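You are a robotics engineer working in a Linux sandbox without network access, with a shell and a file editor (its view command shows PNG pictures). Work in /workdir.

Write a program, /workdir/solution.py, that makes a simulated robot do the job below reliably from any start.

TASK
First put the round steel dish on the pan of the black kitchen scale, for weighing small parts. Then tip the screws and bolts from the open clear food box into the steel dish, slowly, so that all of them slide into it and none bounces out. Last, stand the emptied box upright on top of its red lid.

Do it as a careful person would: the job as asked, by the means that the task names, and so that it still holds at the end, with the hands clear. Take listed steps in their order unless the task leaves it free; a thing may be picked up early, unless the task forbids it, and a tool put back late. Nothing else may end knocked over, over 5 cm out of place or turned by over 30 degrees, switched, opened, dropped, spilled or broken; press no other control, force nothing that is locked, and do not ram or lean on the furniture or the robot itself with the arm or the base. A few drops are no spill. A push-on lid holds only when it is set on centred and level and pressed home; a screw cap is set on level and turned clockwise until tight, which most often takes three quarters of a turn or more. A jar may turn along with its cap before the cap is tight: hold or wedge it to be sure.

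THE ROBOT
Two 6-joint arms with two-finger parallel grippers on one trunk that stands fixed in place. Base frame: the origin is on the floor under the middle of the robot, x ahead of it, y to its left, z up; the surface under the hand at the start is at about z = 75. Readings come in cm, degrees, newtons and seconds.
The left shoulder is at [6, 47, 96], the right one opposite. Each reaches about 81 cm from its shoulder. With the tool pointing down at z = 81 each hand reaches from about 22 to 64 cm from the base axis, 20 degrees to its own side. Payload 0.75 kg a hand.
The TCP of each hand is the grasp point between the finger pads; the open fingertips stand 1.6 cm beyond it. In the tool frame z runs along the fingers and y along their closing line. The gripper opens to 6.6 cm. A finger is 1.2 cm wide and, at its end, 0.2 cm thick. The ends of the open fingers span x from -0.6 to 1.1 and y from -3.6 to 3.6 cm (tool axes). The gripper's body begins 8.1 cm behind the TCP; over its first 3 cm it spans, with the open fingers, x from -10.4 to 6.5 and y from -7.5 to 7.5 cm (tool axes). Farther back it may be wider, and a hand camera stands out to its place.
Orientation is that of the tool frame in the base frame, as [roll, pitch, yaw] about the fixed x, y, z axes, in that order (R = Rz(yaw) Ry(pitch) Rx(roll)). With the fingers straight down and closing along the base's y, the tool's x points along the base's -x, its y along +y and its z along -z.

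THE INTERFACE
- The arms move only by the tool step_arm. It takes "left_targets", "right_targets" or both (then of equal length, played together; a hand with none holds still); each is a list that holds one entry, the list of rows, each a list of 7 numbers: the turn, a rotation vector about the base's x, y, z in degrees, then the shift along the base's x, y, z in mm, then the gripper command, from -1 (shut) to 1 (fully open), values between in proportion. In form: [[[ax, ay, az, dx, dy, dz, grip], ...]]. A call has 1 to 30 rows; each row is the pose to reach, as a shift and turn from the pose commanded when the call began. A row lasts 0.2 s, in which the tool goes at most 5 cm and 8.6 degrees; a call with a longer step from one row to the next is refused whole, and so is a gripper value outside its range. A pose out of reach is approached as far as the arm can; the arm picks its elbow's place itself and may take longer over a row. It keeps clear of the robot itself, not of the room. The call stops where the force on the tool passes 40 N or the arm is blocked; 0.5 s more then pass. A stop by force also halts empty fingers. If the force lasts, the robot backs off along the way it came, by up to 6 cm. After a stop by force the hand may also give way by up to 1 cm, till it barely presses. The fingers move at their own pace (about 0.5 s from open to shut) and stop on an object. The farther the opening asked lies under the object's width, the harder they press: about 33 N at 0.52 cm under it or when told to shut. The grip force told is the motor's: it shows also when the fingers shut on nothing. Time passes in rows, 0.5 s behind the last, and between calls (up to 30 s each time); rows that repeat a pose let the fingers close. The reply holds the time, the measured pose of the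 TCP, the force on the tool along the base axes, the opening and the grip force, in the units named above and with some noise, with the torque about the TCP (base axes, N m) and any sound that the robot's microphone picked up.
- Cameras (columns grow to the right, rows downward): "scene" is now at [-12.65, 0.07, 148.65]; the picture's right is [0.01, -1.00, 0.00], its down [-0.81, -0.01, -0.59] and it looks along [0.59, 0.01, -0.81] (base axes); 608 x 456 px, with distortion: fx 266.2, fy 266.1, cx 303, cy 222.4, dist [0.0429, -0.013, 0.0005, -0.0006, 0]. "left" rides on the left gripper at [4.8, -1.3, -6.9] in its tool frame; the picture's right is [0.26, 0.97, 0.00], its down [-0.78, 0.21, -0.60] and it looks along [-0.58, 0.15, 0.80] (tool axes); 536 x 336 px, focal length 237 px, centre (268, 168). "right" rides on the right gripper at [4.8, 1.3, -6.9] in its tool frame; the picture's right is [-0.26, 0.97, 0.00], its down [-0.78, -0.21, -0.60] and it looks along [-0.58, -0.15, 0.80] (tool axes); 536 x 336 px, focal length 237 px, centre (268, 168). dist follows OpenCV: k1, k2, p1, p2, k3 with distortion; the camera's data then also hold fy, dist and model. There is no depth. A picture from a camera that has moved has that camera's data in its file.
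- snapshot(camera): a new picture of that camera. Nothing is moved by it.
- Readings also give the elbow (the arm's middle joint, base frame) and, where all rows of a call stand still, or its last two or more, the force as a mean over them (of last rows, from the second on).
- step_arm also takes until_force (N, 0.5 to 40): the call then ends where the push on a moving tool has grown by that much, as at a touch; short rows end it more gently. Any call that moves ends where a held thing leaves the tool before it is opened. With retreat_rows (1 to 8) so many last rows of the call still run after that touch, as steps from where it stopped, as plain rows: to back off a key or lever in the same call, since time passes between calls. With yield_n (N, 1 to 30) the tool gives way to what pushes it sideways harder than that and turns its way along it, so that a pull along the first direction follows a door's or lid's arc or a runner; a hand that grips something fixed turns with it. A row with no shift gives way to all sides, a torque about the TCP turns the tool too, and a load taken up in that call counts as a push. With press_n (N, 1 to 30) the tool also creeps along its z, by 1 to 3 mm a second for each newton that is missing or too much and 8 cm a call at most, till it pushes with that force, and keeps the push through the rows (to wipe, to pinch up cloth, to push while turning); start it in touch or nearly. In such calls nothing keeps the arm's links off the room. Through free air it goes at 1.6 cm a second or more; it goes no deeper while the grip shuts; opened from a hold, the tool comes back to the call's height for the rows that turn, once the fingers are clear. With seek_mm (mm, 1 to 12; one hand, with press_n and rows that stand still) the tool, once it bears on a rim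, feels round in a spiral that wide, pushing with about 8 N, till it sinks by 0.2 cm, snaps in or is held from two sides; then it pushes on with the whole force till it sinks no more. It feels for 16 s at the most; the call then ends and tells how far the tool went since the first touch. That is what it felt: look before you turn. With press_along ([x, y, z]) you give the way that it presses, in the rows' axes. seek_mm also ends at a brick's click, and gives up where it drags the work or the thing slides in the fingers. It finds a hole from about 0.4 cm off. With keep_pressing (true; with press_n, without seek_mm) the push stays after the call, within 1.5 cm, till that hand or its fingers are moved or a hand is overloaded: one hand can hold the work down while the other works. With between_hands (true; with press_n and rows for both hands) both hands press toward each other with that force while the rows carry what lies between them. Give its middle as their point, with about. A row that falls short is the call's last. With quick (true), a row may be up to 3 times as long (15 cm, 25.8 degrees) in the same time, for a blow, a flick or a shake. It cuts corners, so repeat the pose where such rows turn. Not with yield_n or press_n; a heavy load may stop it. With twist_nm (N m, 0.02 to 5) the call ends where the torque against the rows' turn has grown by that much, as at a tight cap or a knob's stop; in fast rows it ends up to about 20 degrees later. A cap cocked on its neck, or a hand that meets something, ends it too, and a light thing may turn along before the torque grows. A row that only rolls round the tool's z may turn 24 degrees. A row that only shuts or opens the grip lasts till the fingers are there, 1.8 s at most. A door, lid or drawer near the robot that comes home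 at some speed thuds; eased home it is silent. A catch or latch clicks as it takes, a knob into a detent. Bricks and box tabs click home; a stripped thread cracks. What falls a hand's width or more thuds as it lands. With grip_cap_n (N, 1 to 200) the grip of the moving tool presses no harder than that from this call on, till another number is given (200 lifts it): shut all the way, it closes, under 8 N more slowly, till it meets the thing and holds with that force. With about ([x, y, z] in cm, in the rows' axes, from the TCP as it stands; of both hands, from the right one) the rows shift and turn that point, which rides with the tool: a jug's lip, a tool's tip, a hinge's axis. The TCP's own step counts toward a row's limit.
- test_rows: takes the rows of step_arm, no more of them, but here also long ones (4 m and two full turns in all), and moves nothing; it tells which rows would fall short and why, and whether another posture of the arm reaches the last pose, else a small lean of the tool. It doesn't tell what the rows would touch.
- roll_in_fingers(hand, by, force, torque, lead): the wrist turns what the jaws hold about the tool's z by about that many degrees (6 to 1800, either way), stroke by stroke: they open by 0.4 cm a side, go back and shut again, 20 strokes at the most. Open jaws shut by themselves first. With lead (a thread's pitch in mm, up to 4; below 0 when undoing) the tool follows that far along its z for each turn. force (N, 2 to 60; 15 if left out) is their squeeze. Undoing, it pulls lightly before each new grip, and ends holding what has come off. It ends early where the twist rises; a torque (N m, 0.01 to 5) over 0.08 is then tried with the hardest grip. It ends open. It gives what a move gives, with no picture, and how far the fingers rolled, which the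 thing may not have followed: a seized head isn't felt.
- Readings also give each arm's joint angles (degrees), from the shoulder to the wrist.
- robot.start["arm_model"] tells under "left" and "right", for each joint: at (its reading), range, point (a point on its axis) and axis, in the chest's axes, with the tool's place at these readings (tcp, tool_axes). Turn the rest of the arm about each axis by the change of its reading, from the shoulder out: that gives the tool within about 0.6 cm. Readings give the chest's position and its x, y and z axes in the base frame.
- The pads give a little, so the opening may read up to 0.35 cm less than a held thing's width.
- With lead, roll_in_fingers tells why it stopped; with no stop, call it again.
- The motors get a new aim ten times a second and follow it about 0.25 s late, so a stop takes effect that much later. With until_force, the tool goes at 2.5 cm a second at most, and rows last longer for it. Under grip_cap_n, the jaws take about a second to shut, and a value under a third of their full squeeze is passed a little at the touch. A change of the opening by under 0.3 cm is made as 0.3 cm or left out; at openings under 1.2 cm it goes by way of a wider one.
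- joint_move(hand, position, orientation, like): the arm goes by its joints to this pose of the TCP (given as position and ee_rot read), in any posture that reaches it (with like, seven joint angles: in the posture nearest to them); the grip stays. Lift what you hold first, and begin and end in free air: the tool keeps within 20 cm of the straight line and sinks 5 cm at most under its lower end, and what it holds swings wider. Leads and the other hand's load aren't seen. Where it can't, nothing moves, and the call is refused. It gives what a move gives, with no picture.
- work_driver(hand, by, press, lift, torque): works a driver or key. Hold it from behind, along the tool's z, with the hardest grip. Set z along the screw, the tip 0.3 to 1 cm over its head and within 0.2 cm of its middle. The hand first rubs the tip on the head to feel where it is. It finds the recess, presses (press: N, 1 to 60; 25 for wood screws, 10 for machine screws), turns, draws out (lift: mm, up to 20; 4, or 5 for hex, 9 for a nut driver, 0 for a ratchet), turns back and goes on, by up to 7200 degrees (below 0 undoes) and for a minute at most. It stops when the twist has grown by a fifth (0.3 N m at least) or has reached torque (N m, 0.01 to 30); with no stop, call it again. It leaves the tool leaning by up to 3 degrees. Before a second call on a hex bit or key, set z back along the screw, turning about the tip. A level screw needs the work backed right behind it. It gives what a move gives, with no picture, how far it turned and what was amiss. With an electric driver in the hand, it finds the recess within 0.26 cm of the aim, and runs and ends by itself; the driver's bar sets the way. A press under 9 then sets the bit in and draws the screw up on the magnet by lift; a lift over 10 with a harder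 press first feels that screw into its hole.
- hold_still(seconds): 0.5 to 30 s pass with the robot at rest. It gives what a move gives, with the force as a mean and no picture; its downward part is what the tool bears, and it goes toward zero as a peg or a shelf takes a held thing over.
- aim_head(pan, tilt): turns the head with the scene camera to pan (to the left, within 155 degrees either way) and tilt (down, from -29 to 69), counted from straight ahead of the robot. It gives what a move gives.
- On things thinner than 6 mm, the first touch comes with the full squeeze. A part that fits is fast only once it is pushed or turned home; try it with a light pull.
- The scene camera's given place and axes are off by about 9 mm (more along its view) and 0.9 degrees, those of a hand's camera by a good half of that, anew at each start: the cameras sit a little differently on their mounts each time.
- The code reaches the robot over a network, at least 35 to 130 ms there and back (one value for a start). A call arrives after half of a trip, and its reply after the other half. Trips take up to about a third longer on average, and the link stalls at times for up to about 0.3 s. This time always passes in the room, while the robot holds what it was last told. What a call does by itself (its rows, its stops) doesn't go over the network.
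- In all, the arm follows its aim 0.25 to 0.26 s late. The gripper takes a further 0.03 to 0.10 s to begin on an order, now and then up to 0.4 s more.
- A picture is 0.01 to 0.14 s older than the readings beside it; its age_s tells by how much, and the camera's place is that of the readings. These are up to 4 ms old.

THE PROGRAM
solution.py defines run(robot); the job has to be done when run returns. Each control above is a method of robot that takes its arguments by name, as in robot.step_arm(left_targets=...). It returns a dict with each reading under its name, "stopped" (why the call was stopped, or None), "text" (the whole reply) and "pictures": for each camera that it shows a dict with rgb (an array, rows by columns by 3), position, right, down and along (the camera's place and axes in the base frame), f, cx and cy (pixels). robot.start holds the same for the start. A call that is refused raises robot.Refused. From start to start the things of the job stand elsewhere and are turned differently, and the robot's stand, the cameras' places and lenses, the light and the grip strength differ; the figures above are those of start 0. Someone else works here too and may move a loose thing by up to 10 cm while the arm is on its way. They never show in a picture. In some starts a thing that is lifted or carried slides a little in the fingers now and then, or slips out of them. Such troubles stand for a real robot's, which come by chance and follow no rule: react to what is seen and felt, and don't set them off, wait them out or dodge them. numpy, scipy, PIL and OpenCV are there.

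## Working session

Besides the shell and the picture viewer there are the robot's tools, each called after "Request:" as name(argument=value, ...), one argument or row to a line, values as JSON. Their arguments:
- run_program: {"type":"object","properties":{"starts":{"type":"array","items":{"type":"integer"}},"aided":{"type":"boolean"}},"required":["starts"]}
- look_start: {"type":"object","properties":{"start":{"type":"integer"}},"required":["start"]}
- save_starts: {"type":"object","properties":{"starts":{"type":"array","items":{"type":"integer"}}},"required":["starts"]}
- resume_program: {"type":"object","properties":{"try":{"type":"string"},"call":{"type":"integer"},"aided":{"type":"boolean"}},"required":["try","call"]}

Start 0 reads:
time_s: 0.0
left_position: [33.51, 11.58, 104.81]
left_ee_rot: [179.5, -0.4, -180.0]
left_wrist_force: [-0.2, -1.2, -0.1]
left_ft_torque: [0.05, 0.05, -0.02]
left_opening: 6.61
left_grip_force: 0.1
left_joint angles: [52.2, 18.4, 0.0, 67.3, 0.0, 94.8, 52.1]
left_elbow: [15.29, 35.0, 122.59]
right_position: [31.81, -15.53, 104.9]
right_ee_rot: [-179.8, -0.5, -179.9]
right_wrist_force: [0.4, -0.7, -0.6]
right_ft_torque: [-0.05, 0.01, -0.03]
right_opening: 6.61
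right_grip_force: 0.1
right_joint angles: [50.5, 9.6, 0.0, 79.9, 0.3, 91.0, 50.4]
right_elbow: [12.91, -38.6, 124.6]
chest position: [0.0, -0.02, 96.0]
chest axes: [[1.0, 0.0, 0.0], [0.0, 1.0, 0.0], [0.0, 0.0, 1.0]]
head pan, tilt: [0.5, 54.1]
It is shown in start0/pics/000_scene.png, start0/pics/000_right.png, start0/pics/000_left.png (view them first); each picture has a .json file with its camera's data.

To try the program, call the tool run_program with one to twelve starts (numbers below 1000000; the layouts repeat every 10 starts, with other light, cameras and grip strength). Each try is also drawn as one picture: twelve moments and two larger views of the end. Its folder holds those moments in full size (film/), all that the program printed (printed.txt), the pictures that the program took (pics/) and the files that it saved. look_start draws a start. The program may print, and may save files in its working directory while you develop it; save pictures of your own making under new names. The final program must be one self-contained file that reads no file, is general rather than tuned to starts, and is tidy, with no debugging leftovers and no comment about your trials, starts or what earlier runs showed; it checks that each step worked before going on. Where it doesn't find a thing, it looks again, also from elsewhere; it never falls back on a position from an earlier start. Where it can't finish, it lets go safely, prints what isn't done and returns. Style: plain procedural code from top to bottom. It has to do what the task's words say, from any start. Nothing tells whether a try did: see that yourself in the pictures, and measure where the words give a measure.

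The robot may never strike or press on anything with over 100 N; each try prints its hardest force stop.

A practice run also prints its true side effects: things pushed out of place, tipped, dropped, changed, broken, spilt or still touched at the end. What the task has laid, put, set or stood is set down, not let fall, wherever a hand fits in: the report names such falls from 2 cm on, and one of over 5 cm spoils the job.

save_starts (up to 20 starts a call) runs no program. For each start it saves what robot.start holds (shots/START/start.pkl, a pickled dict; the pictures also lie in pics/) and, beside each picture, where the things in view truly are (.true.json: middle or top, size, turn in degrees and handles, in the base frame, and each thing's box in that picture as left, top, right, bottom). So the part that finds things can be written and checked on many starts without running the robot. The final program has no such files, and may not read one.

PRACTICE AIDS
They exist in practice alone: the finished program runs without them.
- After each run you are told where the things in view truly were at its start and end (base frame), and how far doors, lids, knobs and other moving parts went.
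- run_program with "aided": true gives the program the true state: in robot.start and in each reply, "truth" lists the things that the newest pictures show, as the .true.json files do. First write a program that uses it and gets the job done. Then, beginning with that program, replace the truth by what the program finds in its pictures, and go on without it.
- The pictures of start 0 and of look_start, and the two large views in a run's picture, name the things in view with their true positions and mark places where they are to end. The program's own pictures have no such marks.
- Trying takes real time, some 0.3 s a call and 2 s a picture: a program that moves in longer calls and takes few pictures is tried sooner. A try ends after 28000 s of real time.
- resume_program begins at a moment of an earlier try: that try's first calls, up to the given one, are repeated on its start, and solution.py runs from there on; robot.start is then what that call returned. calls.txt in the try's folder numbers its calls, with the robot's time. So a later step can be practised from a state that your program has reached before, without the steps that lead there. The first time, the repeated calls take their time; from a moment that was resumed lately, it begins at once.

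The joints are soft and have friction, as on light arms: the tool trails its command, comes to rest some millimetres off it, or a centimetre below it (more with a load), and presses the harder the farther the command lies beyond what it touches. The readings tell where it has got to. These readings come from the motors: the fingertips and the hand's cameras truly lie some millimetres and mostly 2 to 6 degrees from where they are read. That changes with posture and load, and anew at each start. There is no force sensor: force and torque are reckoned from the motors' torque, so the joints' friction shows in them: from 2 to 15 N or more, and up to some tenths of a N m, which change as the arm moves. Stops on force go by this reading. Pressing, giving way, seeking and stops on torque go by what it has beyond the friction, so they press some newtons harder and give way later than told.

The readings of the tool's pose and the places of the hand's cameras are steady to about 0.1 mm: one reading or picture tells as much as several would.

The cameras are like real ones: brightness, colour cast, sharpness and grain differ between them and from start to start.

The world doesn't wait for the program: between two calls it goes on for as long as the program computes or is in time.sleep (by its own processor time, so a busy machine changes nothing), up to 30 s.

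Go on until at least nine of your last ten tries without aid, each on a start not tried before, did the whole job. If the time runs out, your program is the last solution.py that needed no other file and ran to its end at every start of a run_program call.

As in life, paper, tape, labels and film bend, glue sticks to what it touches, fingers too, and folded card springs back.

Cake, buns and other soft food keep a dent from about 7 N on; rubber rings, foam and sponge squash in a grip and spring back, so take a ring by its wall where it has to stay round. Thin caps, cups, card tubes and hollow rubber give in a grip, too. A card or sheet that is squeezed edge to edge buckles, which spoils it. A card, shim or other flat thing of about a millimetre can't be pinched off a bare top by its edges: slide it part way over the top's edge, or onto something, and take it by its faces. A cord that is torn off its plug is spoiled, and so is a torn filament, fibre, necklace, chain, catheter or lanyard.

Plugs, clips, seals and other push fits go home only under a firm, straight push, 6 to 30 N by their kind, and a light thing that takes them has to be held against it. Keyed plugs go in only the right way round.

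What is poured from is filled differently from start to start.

```bash
cd /workdir; ls -laR . | head -50; cat start0/pics/*.json; nproc; free -g; python3 -c "import sys, cv2, scipy, numpy; print(sys.version, cv2.__version__, scipy.__version__, numpy.__version__)"
```

```text
.:
total 16
drwxr-xr-x  4 agent agent 4096 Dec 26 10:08 .
drwxr-xr-x 22 root  root  4096 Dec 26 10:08 ..
drwxr-xr-x  2 agent agent 4096 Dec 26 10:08 pics
drwxr-xr-x  3 agent agent 4096 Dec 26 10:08 start0

./pics:
total 8
drwxr-xr-x 2 agent agent 4096 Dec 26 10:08 .
drwxr-xr-x 4 agent agent 4096 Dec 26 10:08 ..

./start0:
total 12
drwxr-xr-x 3 agent agent 4096 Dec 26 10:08 .
drwxr-xr-x 4 agent agent 4096 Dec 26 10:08 ..
drwxr-xr-x 2 agent agent 4096 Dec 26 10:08 pics

./start0/pics:
total 924
drwxr-xr-x 2 agent agent   4096 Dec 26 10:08 .
drwxr-xr-x 3 agent agent   4096 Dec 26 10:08 ..
-rw-r--r-- 1 agent agent    195 Jan  1  1970 000_left.json
-rw-r--r-- 1 agent agent 282435 Jan  1  1970 000_left.png
-rw-r--r-- 1 agent agent    198 Jan  1  1970 000_right.json
-rw-r--r-- 1 agent agent 238850 Jan  1  1970 000_right.png
-rw-r--r-- 1 agent agent    270 Jan  1  1970 000_scene.json
-rw-r--r-- 1 agent agent 397344 Jan  1  1970 000_scene.png
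{"position": [28.67, 10.28, 111.74], "right": [-0.2544, 0.967, 0.0096], "down": [0.7793, 0.1991, 0.5942], "along": [0.5727, 0.1586, -0.8043], "f": 237.3, "cx": 268.0, "cy": 168.0, "age_s": 0.126}{"position": [27.11, -14.25, 111.9], "right": [0.2557, 0.9668, -0.0061], "down": [0.7806, -0.2027, 0.5913], "along": [0.5704, -0.1561, -0.8064], "f": 237.3, "cx": 268.0, "cy": 168.0, "age_s": 0.122}{"position": [-12.65, 0.07, 148.65], "right": [0.0088, -1.0, 0.0], "down": [-0.8096, -0.0072, -0.5869], "along": [0.5868, 0.0052, -0.8097], "f": 266.2, "cx": 303.0, "cy": 222.4, "fy": 266.1, "dist": [0.0429, -0.013, 0.0005, -0.0006, 0], "model": "radial", "age_s": 0.13}2
               total        used        free      shared  buff/cache   available
Mem:               3           0           3           0           0           3
Swap:              0           0           0
3.13.15 (main, Aug  5 2026, 12:25:43) [GCC 15.3.0] 4.12.0 1.16.1 2.3.5
```

View /workdir/start0/pics/000_scene.png

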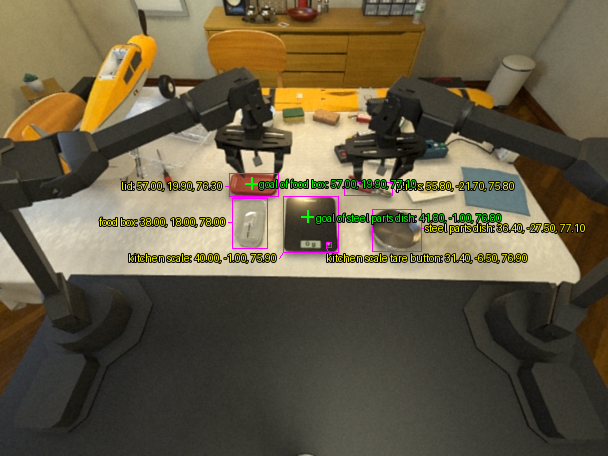

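View /workdir/start0/pics/000_right.png

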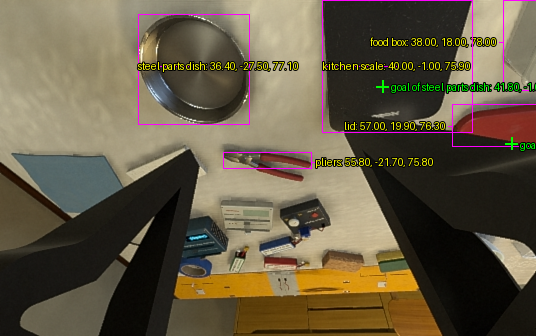

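View /workdir/start0/pics/000_left.png

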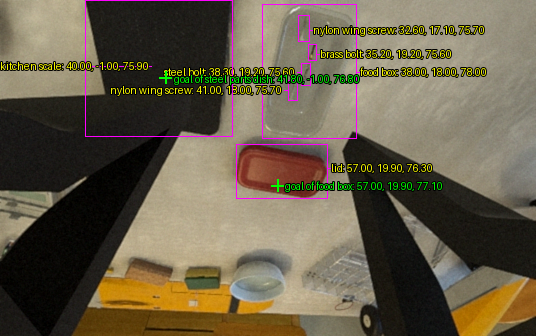

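Request:
save_starts(
  starts=[0,1,2,3,4,5,6,7,8,9,10,11,12,13,14,15,16,17,18,19],
)

```text
shots/0: start.pkl, pics/000_scene.true.json, pics/000_right.true.json, pics/000_left.true.json
shots/1: start.pkl, pics/000_scene.true.json, pics/000_right.true.json, pics/000_left.true.json
shots/2: start.pkl, pics/000_scene.true.json, pics/000_right.true.json, pics/000_left.true.json
shots/3: start.pkl, pics/000_scene.true.json, pics/000_right.true.json, pics/000_left.true.json
shots/4: start.pkl, pics/000_scene.true.json, pics/000_right.true.json, pics/000_left.true.json
shots/5: start.pkl, pics/000_scene.true.json, pics/000_right.true.json, pics/000_left.true.json
shots/6: start.pkl, pics/000_scene.true.json, pics/000_right.true.json, pics/000_left.true.json
shots/7: start.pkl, pics/000_scene.true.json, pics/000_right.true.json, pics/000_left.true.json
shots/8: start.pkl, pics/000_scene.true.json, pics/000_right.true.json, pics/000_left.true.json
shots/9: start.pkl, pics/000_scene.true.json, pics/000_right.true.json, pics/000_left.true.json
shots/10: start.pkl, pics/000_scene.true.json, pics/000_right.true.json, pics/000_left.true.json
shots/11: start.pkl, pics/000_scene.true.json, pics/000_right.true.json, pics/000_left.true.json
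shots/12: start.pkl, pics/000_scene.true.json, pics/000_right.true.json, pics/000_left.true.json
shots/13: start.pkl, pics/000_scene.true.json, pics/000_right.true.json, pics/000_left.true.json
shots/14: start.pkl, pics/000_scene.true.json, pics/000_right.true.json, pics/000_left.true.json
shots/15: start.pkl, pics/000_scene.true.json, pics/000_right.true.json, pics/000_left.true.json
shots/16: start.pkl, pics/000_scene.true.json, pics/000_right.true.json, pics/000_left.true.json
shots/17: start.pkl, pics/000_scene.true.json, pics/000_right.true.json, pics/000_left.true.json
shots/18: start.pkl, pics/000_scene.true.json, pics/000_right.true.json, pics/000_left.true.json
shots/19: start.pkl, pics/000_scene.true.json, pics/000_right.true.json, pics/000_left.true.json
```

```bash
cd /workdir; ls shots/0 shots/0/pics; cat shots/0/pics/000_scene.true.json; echo; cat shots/0/pics/000_left.true.json; echo; python3 -c "
import pickle
s=pickle.load(open('shots/0/start.pkl','rb'))
for k,v in s.items():
    if k=='pictures':
        for c,p in v.items(): print(c,{kk:(vv if kk!='rgb' else vv.shape) for kk,vv in p.items()})
    else: print(k,repr(v))
"
```

```text
shots/0:
pics
start.pkl

shots/0/pics:
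000_left.json
000_left.png
000_left.true.json
000_right.json
000_right.png
000_right.true.json
000_scene.json
000_scene.png
000_scene.true.json
{"time_s": 0.0, "things": [{"name": "steel parts dish", "centre": [36.4, -27.5, 77.1], "size": [15.0, 14.6, 4.2], "yaw": -144.0, "tilt": 0, "foot_top_z": [75.0, 79.2], "box": [372, 209, 421, 251]}, {"name": "kitchen scale pan", "top": [41.8, -1.0, 76.8], "size": [14.6, 14.0], "yaw": -90.0}, {"name": "food box", "centre": [38.0, 18.0, 78.0], "size": [16.2, 9.0, 6.1], "yaw": 0.0, "tilt": 0, "foot_top_z": [75.0, 81.1], "box": [232, 198, 267, 248]}, {"name": "steel bolt", "centre": [38.3, 19.2, 75.6], "size": [0.7, 0.6, 3.0], "yaw": -90.0, "tilt": 93, "foot_top_z": [75.3, 76.0]}, {"name": "brass bolt", "centre": [35.2, 19.2, 75.6], "size": [0.7, 0.6, 2.0], "yaw": -90.0, "tilt": 94, "foot_top_z": [75.3, 76.0]}, {"name": "nylon wing screw", "centre": [41.0, 18.0, 75.7], "size": [0.8, 0.7, 3.0], "yaw": -90.0, "tilt": 94, "foot_top_z": [75.2, 76.1]}, {"name": "nylon wing screw", "centre": [32.6, 17.1, 75.7], "size": [0.8, 0.7, 3.0], "yaw": -90.0, "tilt": 94, "foot_top_z": [75.2, 76.1]}, {"name": "lid", "centre": [57.0, 19.9, 76.3], "size": [17.0, 9.8, 1.7], "yaw": -90.0, "tilt": 3, "foot_top_z": [75.0, 77.7], "box": [229, 173, 278, 196]}, {"name": "kitchen scale tare button", "centre": [31.4, -6.5, 76.9], "handles": [[31.4, -6.5, 77.1]], "moves": "slides", "axis": [0.0, 0.0, -1.0], "now": -0.0, "shut_open": [0.0, 0.2], "box": [326, 242, 331, 247]}, {"name": "kitchen scale", "centre": [40.0, -1.0, 75.9], "size": [17.0, 22.0, 1.8], "yaw": -90.0, "tilt": 0, "foot_top_z": [75.0, 76.8], "box": [283, 196, 338, 252]}, {"name": "pliers", "centre": [55.8, -21.7, 75.8], "size": [17.3, 4.0, 1.6], "yaw": -118.0, "tilt": 1, "foot_top_z": [74.8, 76.7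], "handles": [[58.4, -18.5, 75.7]], "box": [344, 182, 392, 195]}]}
{"time_s": 0.0, "things": [{"name": "steel parts dish", "centre": [36.4, -27.5, 77.1], "size": [15.0, 14.6, 4.2], "yaw": -144.0, "tilt": 0, "foot_top_z": [75.0, 79.2]}, {"name": "kitchen scale pan", "top": [41.8, -1.0, 76.8], "size": [14.6, 14.0], "yaw": -90.0}, {"name": "food box", "centre": [38.0, 18.0, 78.0], "size": [16.2, 9.0, 6.1], "yaw": 0.0, "tilt": 0, "foot_top_z": [75.0, 81.1], "box": [262, 4, 356, 138]}, {"name": "steel bolt", "centre": [38.3, 19.2, 75.6], "size": [0.7, 0.6, 3.0], "yaw": -90.0, "tilt": 93, "foot_top_z": [75.3, 76.0], "box": [301, 63, 310, 85]}, {"name": "brass bolt", "centre": [35.2, 19.2, 75.6], "size": [0.7, 0.6, 2.0], "yaw": -90.0, "tilt": 94, "foot_top_z": [75.3, 76.0], "box": [308, 44, 316, 60]}, {"name": "nylon wing screw", "centre": [41.0, 18.0, 75.7], "size": [0.8, 0.7, 3.0], "yaw": -90.0, "tilt": 94, "foot_top_z": [75.2, 76.1], "box": [288, 80, 297, 100]}, {"name": "nylon wing screw", "centre": [32.6, 17.1, 75.7], "size": [0.8, 0.7, 3.0], "yaw": -90.0, "tilt": 94, "foot_top_z": [75.2, 76.1], "box": [298, 15, 309, 41]}, {"name": "lid", "centre": [57.0, 19.9, 76.3], "size": [17.0, 9.8, 1.7], "yaw": -90.0, "tilt": 3, "foot_top_z": [75.0, 77.7], "box": [236, 144, 327, 198]}, {"name": "kitchen scale tare button", "centre": [31.4, -6.5, 76.9], "handles": [[31.4, -6.5, 77.1]], "moves": "slides", "axis": [0.0, 0.0, -1.0], "now": -0.0, "shut_open": [0.0, 0.2]}, {"name": "kitchen scale", "centre": [40.0, -1.0, 75.9], "size": [17.0, 22.0, 1.8], "yaw": -90.0, "tilt": 0, "foot_top_z": [75.0, 76.8], "box": [85, 0, 232, 136]}, {"name": "pliers", "centre": [55.8, -21.7, 75.8], "size": [17.3, 4.0, 1.6], "yaw": -118.0, "tilt": 1, "foot_top_z": [74.8, 76.7], "handles": [[58.4, -18.5, 75.7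]]}]}
stopped None
text 'time_s: 0.0\nleft_position: [33.51, 11.58, 104.81]\nleft_ee_rot: [179.5, -0.4, -180.0]\nleft_wrist_force: [-0.2, -1.2, -0.1]\nleft_ft_torque: [0.05, 0.05, -0.02]\nleft_opening: 6.61\nleft_grip_force: 0.1\nleft_joint angles: [52.2, 18.4, 0.0, 67.3, 0.0, 94.8, 52.1]\nleft_elbow: [15.29, 35.0, 122.59]\nright_position: [31.81, -15.53, 104.9]\nright_ee_rot: [-179.8, -0.5, -179.9]\nright_wrist_force: [0.4, -0.7, -0.6]\nright_ft_torque: [-0.05, 0.01, -0.03]\nright_opening: 6.61\nright_grip_force: 0.1\nright_joint angles: [50.5, 9.6, 0.0, 79.9, 0.3, 91.0, 50.4]\nright_elbow: [12.91, -38.6, 124.6]\nchest position: [0.0, -0.02, 96.0]\nchest axes: [[1.0, 0.0, 0.0], [0.0, 1.0, 0.0], [0.0, 0.0, 1.0]]\nhead pan, tilt: [0.5, 54.1]'
time_s 0.0
left_position [33.51, 11.58, 104.81]
left_ee_rot [179.5, -0.4, -180.0]
left_wrist_force [-0.2, -1.2, -0.1]
left_ft_torque [0.05, 0.05, -0.02]
left_opening 6.61
left_grip_force 0.1
left_joint angles [52.2, 18.4, 0.0, 67.3, 0.0, 94.8, 52.1]
left_elbow [15.29, 35.0, 122.59]
right_position [31.81, -15.53, 104.9]
right_ee_rot [-179.8, -0.5, -179.9]
right_wrist_force [0.4, -0.7, -0.6]
right_ft_torque [-0.05, 0.01, -0.03]
right_opening 6.61
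right_grip_force 0.1
right_joint angles [50.5, 9.6, 0.0, 79.9, 0.3, 91.0, 50.4]
right_elbow [12.91, -38.6, 124.6]
chest position [0.0, -0.02, 96.0]
chest axes [[1.0, 0.0, 0.0], [0.0, 1.0, 0.0], [0.0, 0.0, 1.0]]
head pan, tilt [0.5, 54.1]
scene {'position': array([-1.2650e+01,  7.0000e-02,  1.4865e+02]), 'right': array([ 0.0088, -1.    ,  0.    ]), 'down': array([-0.8096, -0.0072, -0.5869]), 'along': array([ 0.5868,  0.0052, -0.8097]), 'f': 266.2, 'cx': 303.0, 'cy': 222.4, 'fy': 266.1, 'dist': array([ 0.0429, -0.013 ,  0.0005, -0.0006,  0.    ]), 'model': 'radial', 'age_s': 0.13, 'rgb': (456, 608, 3)}
right {'position': array([ 27.11, -14.25, 111.9 ]), 'right': array([ 0.2557,  0.9668, -0.0061]), 'down': array([ 0.7806, -0.2027,  0.5913]), 'along': array([ 0.5704, -0.1561, -0.8064]), 'f': 237.3, 'cx': 268.0, 'cy': 168.0, 'age_s': 0.122, 'rgb': (336, 536, 3)}
left {'position': array([ 28.67,  10.28, 111.74]), 'right': array([-0.2544,  0.967 ,  0.0096]), 'down': array([0.7793, 0.1991, 0.5942]), 'along': array([ 0.5727,  0.1586, -0.8043]), 'f': 237.3, 'cx': 268.0, 'cy': 168.0, 'age_s': 0.126, 'rgb': (336, 536, 3)}
arm_model {'left': {'at': [52.17, 18.44, 0.0, 67.35, 0.01, 94.84, 52.08], 'range': [[-175.0, 175.0], [-104.0, 70.0], [0.0, 0.0], [2.0, 178.0], [-175.0, 175.0], [-105.0, 126.0], [-175.0, 175.0]], 'point': [[6.0, 47.0, -4.8], [6.0, 47.0, 0.0], [6.0, 47.0, 0.0], [15.29, 35.04, 26.58], [27.52, 19.29, 28.04], [33.64, 11.41, 28.78], [33.56, 11.5, 18.3]], 'axis': [[0.0, 0.0, -1.0], [0.7898, 0.6134, 0.0], [0.0, 0.0, 0.0], [0.7898, 0.6134, 0.0], [-0.6117, 0.7877, -0.0734], [0.7898, 0.6134, -0.0002], [0.0069, -0.0086, 0.9999]], 'slides': [False, False, False, False, False, False, False], 'tcp': [33.51, 11.58, 8.81], 'tool_axes': [[-1.0, 0.0006, 0.0062], [0.0007, 1.0, 0.0086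], [-0.0062, 0.0086, -0.9999]]}, 'right': {'at': [50.51, 9.59, 0.0, 79.89, 0.29, 91.03, 50.4], 'range': [[-175.0, 175.0], [-104.0, 70.0], [0.0, 0.0], [2.0, 178.0], [-175.0, 175.0], [-105.0, 126.0], [-175.0, 175.0]], 'point': [[6.0, -47.0, -4.81], [6.0, -47.0, 0.0], [6.0, -47.0, 0.0], [12.91, -38.61, 28.59], [25.63, -23.18, 28.77], [31.99, -15.46, 28.86], [31.89, -15.5, 18.39]], 'axis': [[0.0, 0.0, 1.0], [-0.7717, 0.636, 0.0], [0.0, 0.0, 0.0], [-0.7717, 0.636, 0.0], [0.6359, 0.7717, 0.009], [-0.7717, 0.6359, 0.005], [-0.0096, -0.0037, -0.9999]], 'slides': [False, False, False, False, False, False, False], 'tcp': [31.81, -15.54, 8.89], 'tool_axes': [[-1.0, -0.0011, 0.0088], [-0.0012, 1.0, -0.0037], [-0.0088, -0.0037, -1.0]]}}
```

```bash
cd /workdir; python3 -c "
import cv2, numpy as np
ims=[cv2.imread(f'shots/{i}/pics/000_scene.png') for i in range(10)]
a=np.vstack([np.hstack(ims[0:3]),np.hstack(ims[3:6])])
cv2.imwrite('m1.png',a)
a=np.vstack([np.hstack(ims[6:8]),np.hstack(ims[8:10])])
cv2.imwrite('m2.png',a)
"
```

```text
(no output)
```

View /workdir/m1.png

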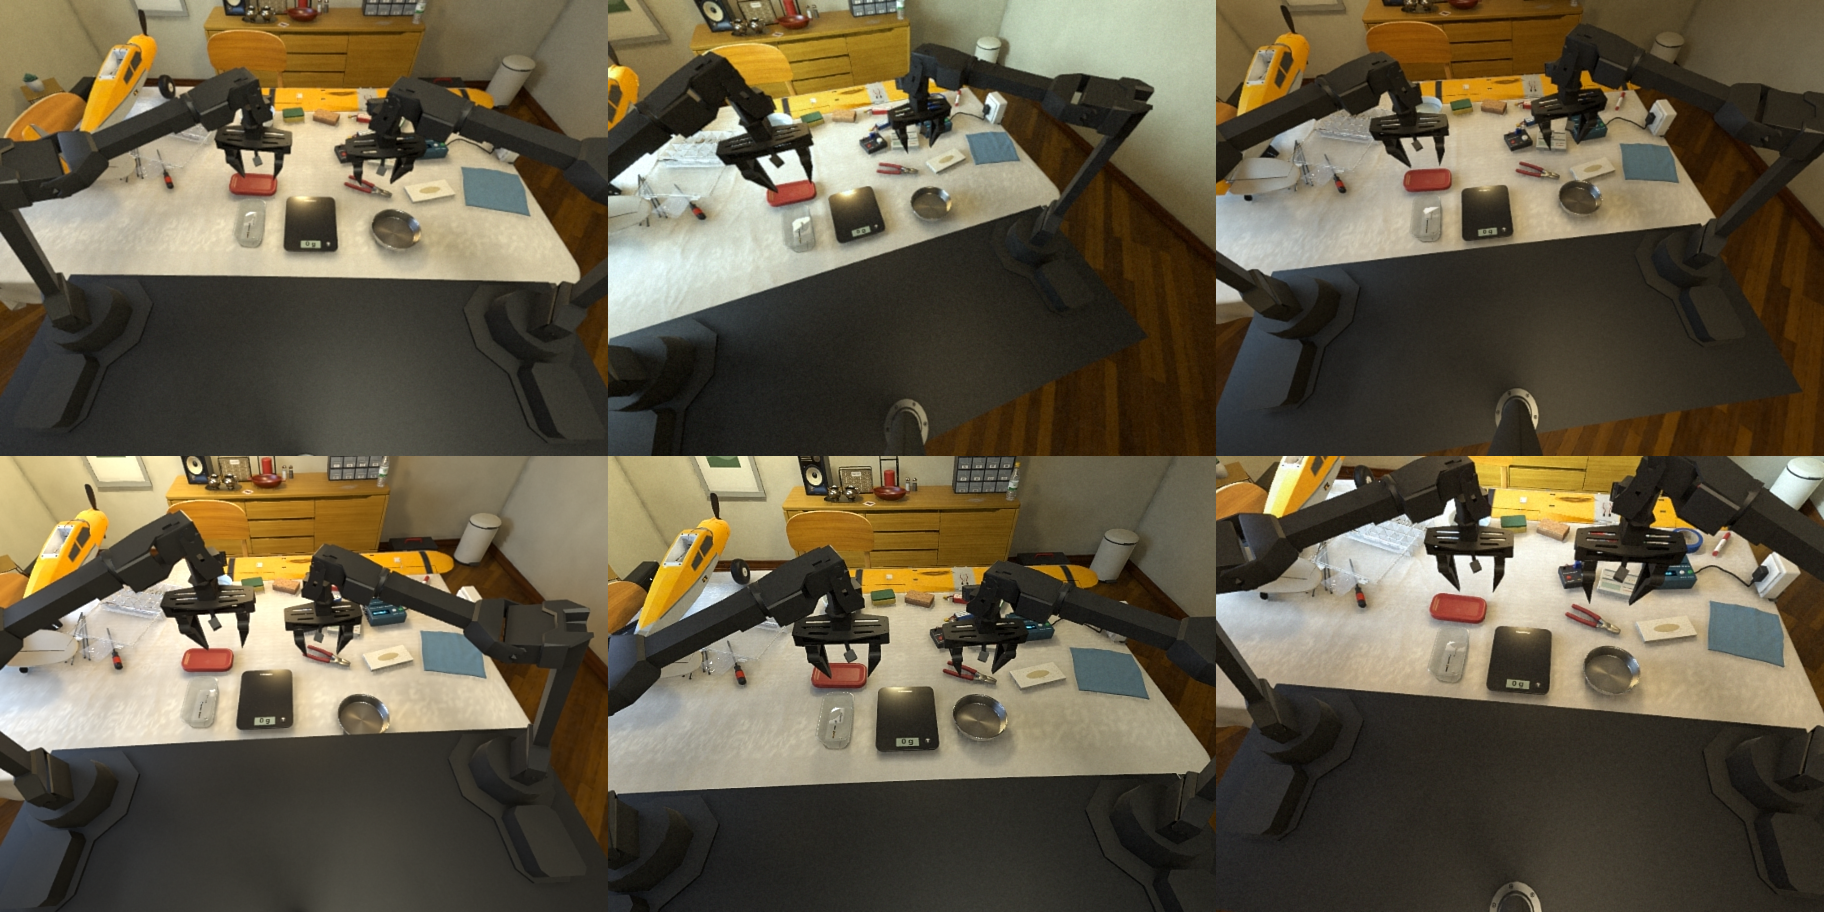

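View /workdir/m2.png

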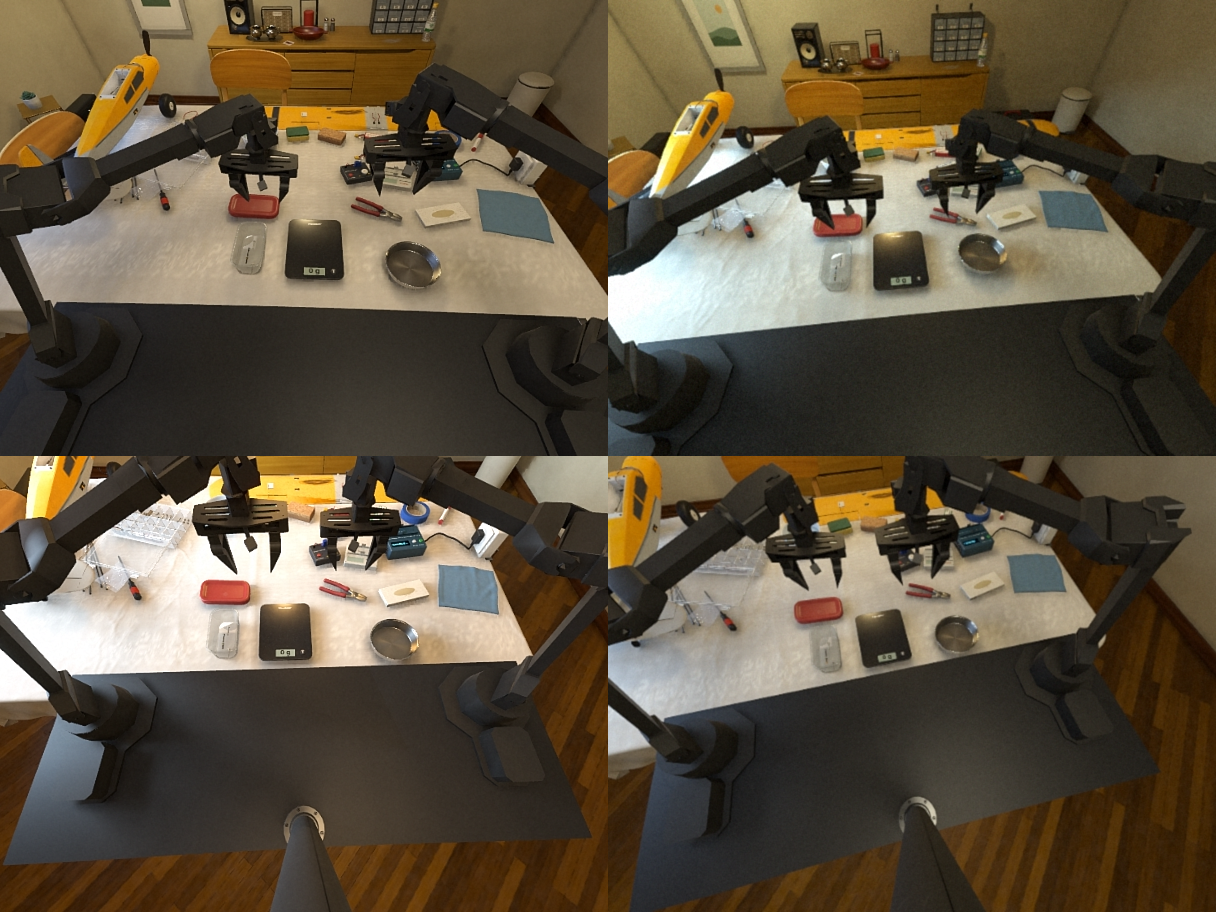

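```bash
cd /workdir; python3 -c "
import json,pickle
for i in range(20):
    s=pickle.load(open(f'shots/{i}/start.pkl','rb'))
    print('==',i,s['left_position'],s['right_position'],s['chest position'],s['chest axes'][0],s['head pan, tilt'],s['pictures']['scene']['position'],s['pictures']['scene']['f'],s['pictures']['left']['f'])
    seen={}
    for c in ['scene','left','right']:
        for t in json.load(open(f'shots/{i}/pics/000_{c}.true.json'))['things']:
            seen[(t['name'],str(t.get('centre')))]=t
    small=[]
    for t in seen.values():
        if 'bolt' in t['name'] or 'screw ' in t['name']+' ': small.append(t['name']+str(t['size'][2]));continue
        if i<10 or t['name'] in('food box','steel parts dish'): print('  ',t['name'],t.get('centre',t.get('top')),t.get('size'),t.get('yaw'),t.get('tilt'),t.get('foot_top_z'))
    print('  ',small)
"
```

```text
== 0 [33.51, 11.58, 104.81] [31.81, -15.53, 104.9] [0.0, -0.02, 96.0] [1.0, 0.0, 0.0] [0.5, 54.1] [-1.2650e+01  7.0000e-02  1.4865e+02] 266.2 237.3
   steel parts dish [36.4, -27.5, 77.1] [15.0, 14.6, 4.2] -144.0 0 [75.0, 79.2]
   kitchen scale pan [41.8, -1.0, 76.8] [14.6, 14.0] -90.0 None None
   food box [38.0, 18.0, 78.0] [16.2, 9.0, 6.1] 0.0 0 [75.0, 81.1]
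   lid [57.0, 19.9, 76.3] [17.0, 9.8, 1.7] -90.0 3 [75.0, 77.7]
   kitchen scale tare button [31.4, -6.5, 76.9] None None None None
   kitchen scale [40.0, -1.0, 75.9] [17.0, 22.0, 1.8] -90.0 0 [75.0, 76.8]
   pliers [55.8, -21.7, 75.8] [17.3, 4.0, 1.6] -118.0 1 [74.8, 76.7]
   ['steel bolt3.0', 'brass bolt2.0', 'nylon wing screw3.0', 'nylon wing screw3.0']
== 1 [27.74, 8.46, 109.36] [35.26, -22.57, 104.88] [0.01, -0.01, 96.0] [1.0, 0.0, 0.0] [-18.8, 56.7] [-13.38  -2.49 148.28] 233.7 237.3
   steel parts dish [33.8, -27.7, 77.1] [15.0, 14.6, 4.2] 20.0 0 [75.0, 79.2]
   kitchen scale pan [41.8, -1.0, 76.8] [14.6, 14.0] -90.0 None None
   food box [38.0, 18.0, 78.0] [16.2, 9.0, 6.1] 0.0 0 [75.0, 81.1]
   lid [57.0, 19.9, 76.3] [17.0, 9.8, 1.7] -90.0 3 [75.0, 77.7]
   kitchen scale tare button [31.4, -6.5, 76.9] None None None None
   pliers [55.8, -21.7, 75.8] [17.3, 4.0, 1.6] -118.0 1 [74.8, 76.7]
   kitchen scale [40.0, -1.0, 75.9] [17.0, 22.0, 1.8] -90.0 0 [75.0, 76.8]
   foam repair panel [55.0, -43.5, 75.8] [16.0, 7.5, 1.6] -76.0 0 [75.0, 76.5]
   ['steel bolt3.0', 'nylon wing screw3.0', 'nylon wing screw3.0']
== 2 [31.79, 15.58, 104.78] [30.87, -17.38, 107.78] [-0.01, -0.0, 96.0] [1.0, 0.0, 0.0] [-7.9, 58.3] [-13.25  -1.04 148.07] 245.2 237.3
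   steel parts dish [35.2, -29.0, 77.1] [15.0, 14.6, 4.2] 86.0 0 [75.0, 79.2]
   kitchen scale pan [36.8, 4.0, 76.8] [14.6, 14.0] -90.0 None None
   food box [33.0, 23.0, 78.0] [16.2, 9.0, 6.1] 0.0 0 [75.0, 81.1]
   lid [52.0, 24.9, 76.3] [17.0, 9.8, 1.7] -90.0 3 [75.0, 77.7]
   kitchen scale [35.0, 4.0, 75.9] [17.0, 22.0, 1.8] -90.0 0 [75.0, 76.8]
   kitchen scale tare button [26.4, -1.5, 76.9] None None None None
   pliers [50.8, -16.7, 75.8] [17.3, 4.0, 1.6] -118.0 1 [74.8, 76.7]
   foam repair panel [50.0, -38.5, 75.8] [16.0, 7.5, 1.6] -76.0 0 [75.0, 76.5]
   ['steel bolt3.0', 'brass bolt2.0', 'nylon wing screw3.0', 'nylon wing screw3.0']
== 3 [26.07, 12.85, 111.06] [28.31, -6.35, 104.78] [-0.01, -0.01, 96.02] [1.0, 0.0, 0.0] [-3.2, 53.3] [-12.57  -0.46 148.75] 272.9 237.3
   steel parts dish [25.6, -19.9, 77.1] [15.0, 14.6, 4.2] -93.0 0 [75.0, 79.2]
   kitchen scale pan [36.8, 9.0, 76.8] [14.6, 14.0] -90.0 None None
   food box [33.0, 28.0, 78.0] [16.2, 9.0, 6.1] 0.0 0 [75.0, 81.1]
   lid [52.0, 29.9, 76.3] [17.0, 9.8, 1.7] -90.0 3 [75.0, 77.7]
   kitchen scale tare button [26.4, 3.5, 76.9] None None None None
   kitchen scale [35.0, 9.0, 75.9] [17.0, 22.0, 1.8] -90.0 0 [75.0, 76.8]
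   pliers [50.8, -11.7, 75.8] [17.3, 4.0, 1.6] -118.0 1 [74.8, 76.7]
   foam repair panel [50.0, -33.5, 75.8] [16.0, 7.5, 1.6] -76.0 0 [75.0, 76.5]
   ['steel bolt3.0', 'nylon wing screw3.0', 'nylon wing screw3.0']
== 4 [27.47, 9.46, 108.86] [31.74, -15.73, 104.79] [0.0, 0.01, 96.02] [1.0, 0.0, 0.0] [-1.5, 49.2] [-12.1   -0.22 149.35] 314.3 237.3
   steel parts dish [37.8, -21.3, 77.1] [15.0, 14.6, 4.2] -121.0 0 [75.0, 79.2]
   kitchen scale pan [41.8, -1.0, 76.8] [14.6, 14.0] -90.0 None None
   food box [38.0, 18.0, 78.0] [16.2, 9.0, 6.1] 0.0 0 [75.0, 81.1]
   lid [57.0, 19.9, 76.3] [17.0, 9.8, 1.7] -90.0 3 [75.0, 77.7]
   kitchen scale tare button [31.4, -6.5, 76.9] None None None None
   kitchen scale [40.0, -1.0, 75.9] [17.0, 22.0, 1.8] -90.0 0 [75.0, 76.8]
   pliers [55.8, -21.7, 75.8] [17.3, 4.0, 1.6] -118.0 1 [74.8, 76.7]
   ['steel bolt3.0', 'nylon wing screw3.0', 'nylon wing screw3.0']
== 5 [32.96, 13.04, 104.76] [26.59, -11.59, 110.44] [-0.0, 0.0, 95.98] [1.0, 0.0, 0.0] [5.5, 60.0] [-13.43   0.7  147.84] 302.7 237.3
   steel parts dish [32.2, -20.5, 77.1] [15.0, 14.6, 4.2] -62.0 0 [75.0, 79.2]
   kitchen scale pan [36.8, 4.0, 76.8] [14.6, 14.0] -90.0 None None
   food box [33.0, 23.0, 78.0] [16.2, 9.0, 6.1] 0.0 0 [75.0, 81.1]
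   lid [52.0, 24.9, 76.3] [17.0, 9.8, 1.7] -90.0 3 [75.0, 77.7]
   kitchen scale [35.0, 4.0, 75.9] [17.0, 22.0, 1.8] -90.0 0 [75.0, 76.8]
   kitchen scale tare button [26.4, -1.5, 76.9] None None None None
   pliers [50.8, -16.7, 75.8] [17.3, 4.0, 1.6] -118.0 1 [74.8, 76.7]
   ['steel bolt3.0', 'brass bolt2.0', 'nylon wing screw3.0', 'nylon wing screw3.0']
== 6 [33.67, 11.11, 104.77] [31.34, -16.55, 110.06] [-0.0, 0.01, 96.0] [1.0, 0.0, 0.0] [1.6, 50.1] [-12.2    0.23 149.21] 292.1 237.3
   steel parts dish [33.6, -28.5, 77.1] [15.0, 14.6, 4.2] 33.0 0 [75.0, 79.2]
   kitchen scale pan [41.8, -1.0, 76.8] [14.6, 14.0] -90.0 None None
   food box [38.0, 18.0, 78.0] [16.2, 9.0, 6.1] 0.0 0 [75.0, 81.1]
   lid [57.0, 19.9, 76.3] [17.0, 9.8, 1.7] -90.0 3 [75.0, 77.7]
   kitchen scale [40.0, -1.0, 75.9] [17.0, 22.0, 1.8] -90.0 0 [75.0, 76.8]
   kitchen scale tare button [31.4, -6.5, 76.9] None None None None
   pliers [55.8, -21.7, 75.8] [17.3, 4.0, 1.6] -118.0 1 [74.8, 76.7]
   ['steel bolt3.0', 'brass bolt2.0', 'nylon wing screw3.0', 'nylon wing screw3.0']
== 7 [27.75, 8.7, 107.76] [31.84, -15.47, 104.8] [-0.01, -0.0, 96.0] [1.0, -0.0002, 0.0] [-5.2, 48.4] [-12.04  -0.79 149.47] 275.2 237.3
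   steel parts dish [38.0, -27.2, 77.1] [15.0, 14.6, 4.2] -119.0 0 [75.0, 79.2]
   kitchen scale pan [41.8, -1.0, 76.8] [14.6, 14.0] -90.0 None None
   food box [38.0, 18.0, 78.0] [16.2, 9.0, 6.1] 0.0 0 [75.0, 81.1]
   lid [57.0, 19.9, 76.3] [17.0, 9.8, 1.7] -90.0 3 [75.0, 77.7]
   kitchen scale tare button [31.4, -6.5, 76.9] None None None None
   kitchen scale [40.0, -1.0, 75.9] [17.0, 22.0, 1.8] -90.0 0 [75.0, 76.8]
   pliers [55.8, -21.7, 75.8] [17.3, 4.0, 1.6] -118.0 1 [74.8, 76.7]
   ['steel bolt3.0', 'nylon wing screw3.0', 'nylon wing screw3.0']
== 8 [27.7, 8.75, 110.17] [33.1, -12.54, 104.75] [-0.01, 0.0, 96.01] [1.0, 0.0, 0.0] [-2.2, 65.9] [-14.22  -0.25 147.14] 252.2 237.3
   steel parts dish [29.0, -30.3, 77.1] [15.0, 14.6, 4.2] -134.0 0 [75.0, 79.2]
   kitchen scale pan [36.8, 4.0, 76.8] [14.6, 14.0] -90.0 None None
   food box [33.0, 23.0, 78.0] [16.2, 9.0, 6.1] 0.0 0 [75.0, 81.1]
   lid [52.0, 24.9, 76.3] [17.0, 9.8, 1.7] -90.0 3 [75.0, 77.7]
   kitchen scale tare button [26.4, -1.5, 76.9] None None None None
   kitchen scale [35.0, 4.0, 75.9] [17.0, 22.0, 1.8] -90.0 0 [75.0, 76.8]
   pliers [50.8, -16.7, 75.8] [17.3, 4.0, 1.6] -118.0 1 [74.8, 76.7]
   foam repair panel [50.0, -38.5, 75.8] [16.0, 7.5, 1.6] -76.0 0 [75.0, 76.5]
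   servo tester power button [67.2, -9.1, 77.8] None None None None
   servo tester knob [68.1, -14.1, 78.6] None None None None
   ['steel bolt3.0', 'brass bolt2.0', 'nylon wing screw3.0', 'nylon wing screw3.0']
== 9 [33.8, 10.68, 104.74] [26.87, -10.99, 109.21] [0.02, 0.02, 95.99] [1.0, 0.0, 0.0] [-12.6, 64.8] [-14.22  -1.44 147.27] 239.4 237.3
   steel parts dish [28.9, -25.9, 77.1] [15.0, 14.6, 4.2] -179.0 0 [75.0, 79.2]
   kitchen scale pan [36.8, -1.0, 76.8] [14.6, 14.0] -90.0 None None
   food box [33.0, 18.0, 78.0] [16.2, 9.0, 6.1] 0.0 0 [75.0, 81.1]
   lid [52.0, 19.9, 76.3] [17.0, 9.8, 1.7] -90.0 3 [75.0, 77.7]
   kitchen scale [35.0, -1.0, 75.9] [17.0, 22.0, 1.8] -90.0 0 [75.0, 76.8]
   kitchen scale tare button [26.4, -6.5, 76.9] None None None None
   pliers [50.8, -21.7, 75.8] [17.3, 4.0, 1.6] -118.0 1 [74.8, 76.7]
   ['steel bolt3.0', 'brass bolt2.0', 'nylon wing screw3.0']
== 10 [28.29, 6.57, 107.9] [31.59, -16.04, 109.56] [0.0, -0.01, 96.01] [1.0, 0.0, 0.0] [-12.9, 57.6] [-13.27  -1.7  148.16] 229.4 237.3
   steel parts dish [36.4, -27.5, 77.1] [15.0, 14.6, 4.2] -144.0 0 [75.0, 79.2]
   food box [38.0, 18.0, 78.0] [16.2, 9.0, 6.1] 0.0 0 [75.0, 81.1]
   ['steel bolt3.0', 'nylon wing screw3.0', 'nylon wing screw3.0']
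== 11 [33.25, 12.13, 104.71] [32.02, -15.22, 104.86] [-0.03, -0.0, 96.01] [1.0, 0.0, 0.0] [-16.8, 64.9] [-14.36  -1.92 147.26] 266.8 237.3
   steel parts dish [33.8, -27.7, 77.1] [15.0, 14.6, 4.2] 20.0 0 [75.0, 79.2]
   food box [38.0, 18.0, 78.0] [16.2, 9.0, 6.1] 0.0 0 [75.0, 81.1]
   ['steel bolt3.0', 'brass bolt2.0', 'nylon wing screw3.0', 'nylon wing screw3.0']
== 12 [31.76, 15.73, 104.82] [33.41, -11.74, 104.74] [-0.01, -0.01, 96.01] [1.0, 0.0, 0.0] [-3.8, 58.9] [-13.26  -0.49 147.99] 306.9 237.3
   steel parts dish [35.2, -29.0, 77.1] [15.0, 14.6, 4.2] 86.0 0 [75.0, 79.2]
   food box [33.0, 23.0, 78.0] [16.2, 9.0, 6.1] 0.0 0 [75.0, 81.1]
   ['steel bolt3.0', 'brass bolt2.0', 'nylon wing screw3.0', 'nylon wing screw3.0']
== 13 [29.37, 19.94, 110.37] [28.09, -7.12, 104.81] [0.0, 0.0, 96.0] [1.0, 0.0, 0.0] [-11.0, 57.9] [-13.26  -1.45 148.13] 248.6 237.3
   steel parts dish [25.6, -19.9, 77.1] [15.0, 14.6, 4.2] -93.0 0 [75.0, 79.2]
   food box [33.0, 28.0, 78.0] [16.2, 9.0, 6.1] 0.0 0 [75.0, 81.1]
   ['steel bolt3.0', 'nylon wing screw3.0', 'nylon wing screw3.0']
== 14 [27.48, 9.42, 109.37] [31.62, -15.92, 104.83] [0.01, 0.0, 95.99] [1.0, 0.0, 0.0] [7.8, 54.2] [-12.73   1.1  148.63] 290.4 237.3
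   steel parts dish [37.8, -21.3, 77.1] [15.0, 14.6, 4.2] -121.0 0 [75.0, 79.2]
   food box [38.0, 18.0, 78.0] [16.2, 9.0, 6.1] 0.0 0 [75.0, 81.1]
   ['steel bolt3.0', 'nylon wing screw3.0', 'nylon wing screw3.0']
== 15 [32.86, 13.34, 104.73] [33.5, -11.47, 104.77] [0.01, -0.02, 95.98] [1.0, -0.0002, 0.0] [5.1, 56.5] [-12.97   0.69 148.31] 252.5 237.3
   steel parts dish [32.2, -20.5, 77.1] [15.0, 14.6, 4.2] -62.0 0 [75.0, 79.2]
   food box [33.0, 23.0, 78.0] [16.2, 9.0, 6.1] 0.0 0 [75.0, 81.1]
   ['steel bolt3.0', 'brass bolt2.0', 'nylon wing screw3.0', 'nylon wing screw3.0']
== 16 [33.89, 10.38, 104.79] [30.71, -17.69, 107.6] [-0.01, -0.02, 96.01] [1.0, 0.0, 0.0] [-10.6, 57.7] [-13.22  -1.4  148.16] 268.4 237.3
   steel parts dish [33.6, -28.5, 77.1] [15.0, 14.6, 4.2] 33.0 0 [75.0, 79.2]
   food box [38.0, 18.0, 78.0] [16.2, 9.0, 6.1] 0.0 0 [75.0, 81.1]
   ['steel bolt3.0', 'brass bolt2.0', 'nylon wing screw3.0', 'nylon wing screw3.0']
== 17 [27.77, 8.58, 108.96] [31.77, -15.61, 104.82] [0.0, -0.01, 96.0] [1.0, 0.0, 0.0] [-5.2, 48.2] [-12.02  -0.79 149.51] 241.8 237.3
   steel parts dish [38.0, -27.2, 77.1] [15.0, 14.6, 4.2] -119.0 0 [75.0, 79.2]
   food box [38.0, 18.0, 78.0] [16.2, 9.0, 6.1] 0.0 0 [75.0, 81.1]
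   ['steel bolt3.0', 'nylon wing screw3.0', 'nylon wing screw3.0']
== 18 [33.3, 12.17, 104.69] [32.01, -15.12, 104.75] [0.0, -0.01, 95.99] [1.0, 0.0, 0.0] [-3.4, 49.9] [-12.19  -0.5  149.24] 297.1 237.3
   steel parts dish [29.0, -30.3, 77.1] [15.0, 14.6, 4.2] -134.0 0 [75.0, 79.2]
   food box [33.0, 23.0, 78.0] [16.2, 9.0, 6.1] 0.0 0 [75.0, 81.1]
   ['steel bolt3.0', 'brass bolt2.0', 'nylon wing screw3.0', 'nylon wing screw3.0']
== 19 [28.3, 6.51, 104.75] [31.82, -15.57, 104.88] [0.01, 0.0, 96.01] [1.0, 0.0, 0.0] [-3.7, 60.7] [-13.51  -0.47 147.75] 265.4 237.3
   steel parts dish [28.9, -25.9, 77.1] [15.0, 14.6, 4.2] -179.0 0 [75.0, 79.2]
   food box [33.0, 18.0, 78.0] [16.2, 9.0, 6.1] 0.0 0 [75.0, 81.1]
   ['steel bolt3.0', 'brass bolt2.0', 'nylon wing screw3.0', 'nylon wing screw3.0']
```

```bash
cd /workdir; python3 -c "
import cv2, numpy as np
for c in ['left','right']:
    ims=[cv2.imread(f'shots/{i}/pics/000_{c}.png') for i in range(12)]
    a=np.vstack([np.hstack(ims[k:k+3]) for k in (0,3,6,9)])
    cv2.imwrite(f'm_{c}.png',a)
a=cv2.imread('shots/0/pics/000_left.png')[0:220,200:400]
b=cv2.imread('shots/0/pics/000_right.png')[0:220,100:300]
cv2.imwrite('z.png',cv2.resize(np.hstack([a,b]),None,fx=4,fy=4,interpolation=cv2.INTER_CUBIC))
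"
```

```text
(no output)
```

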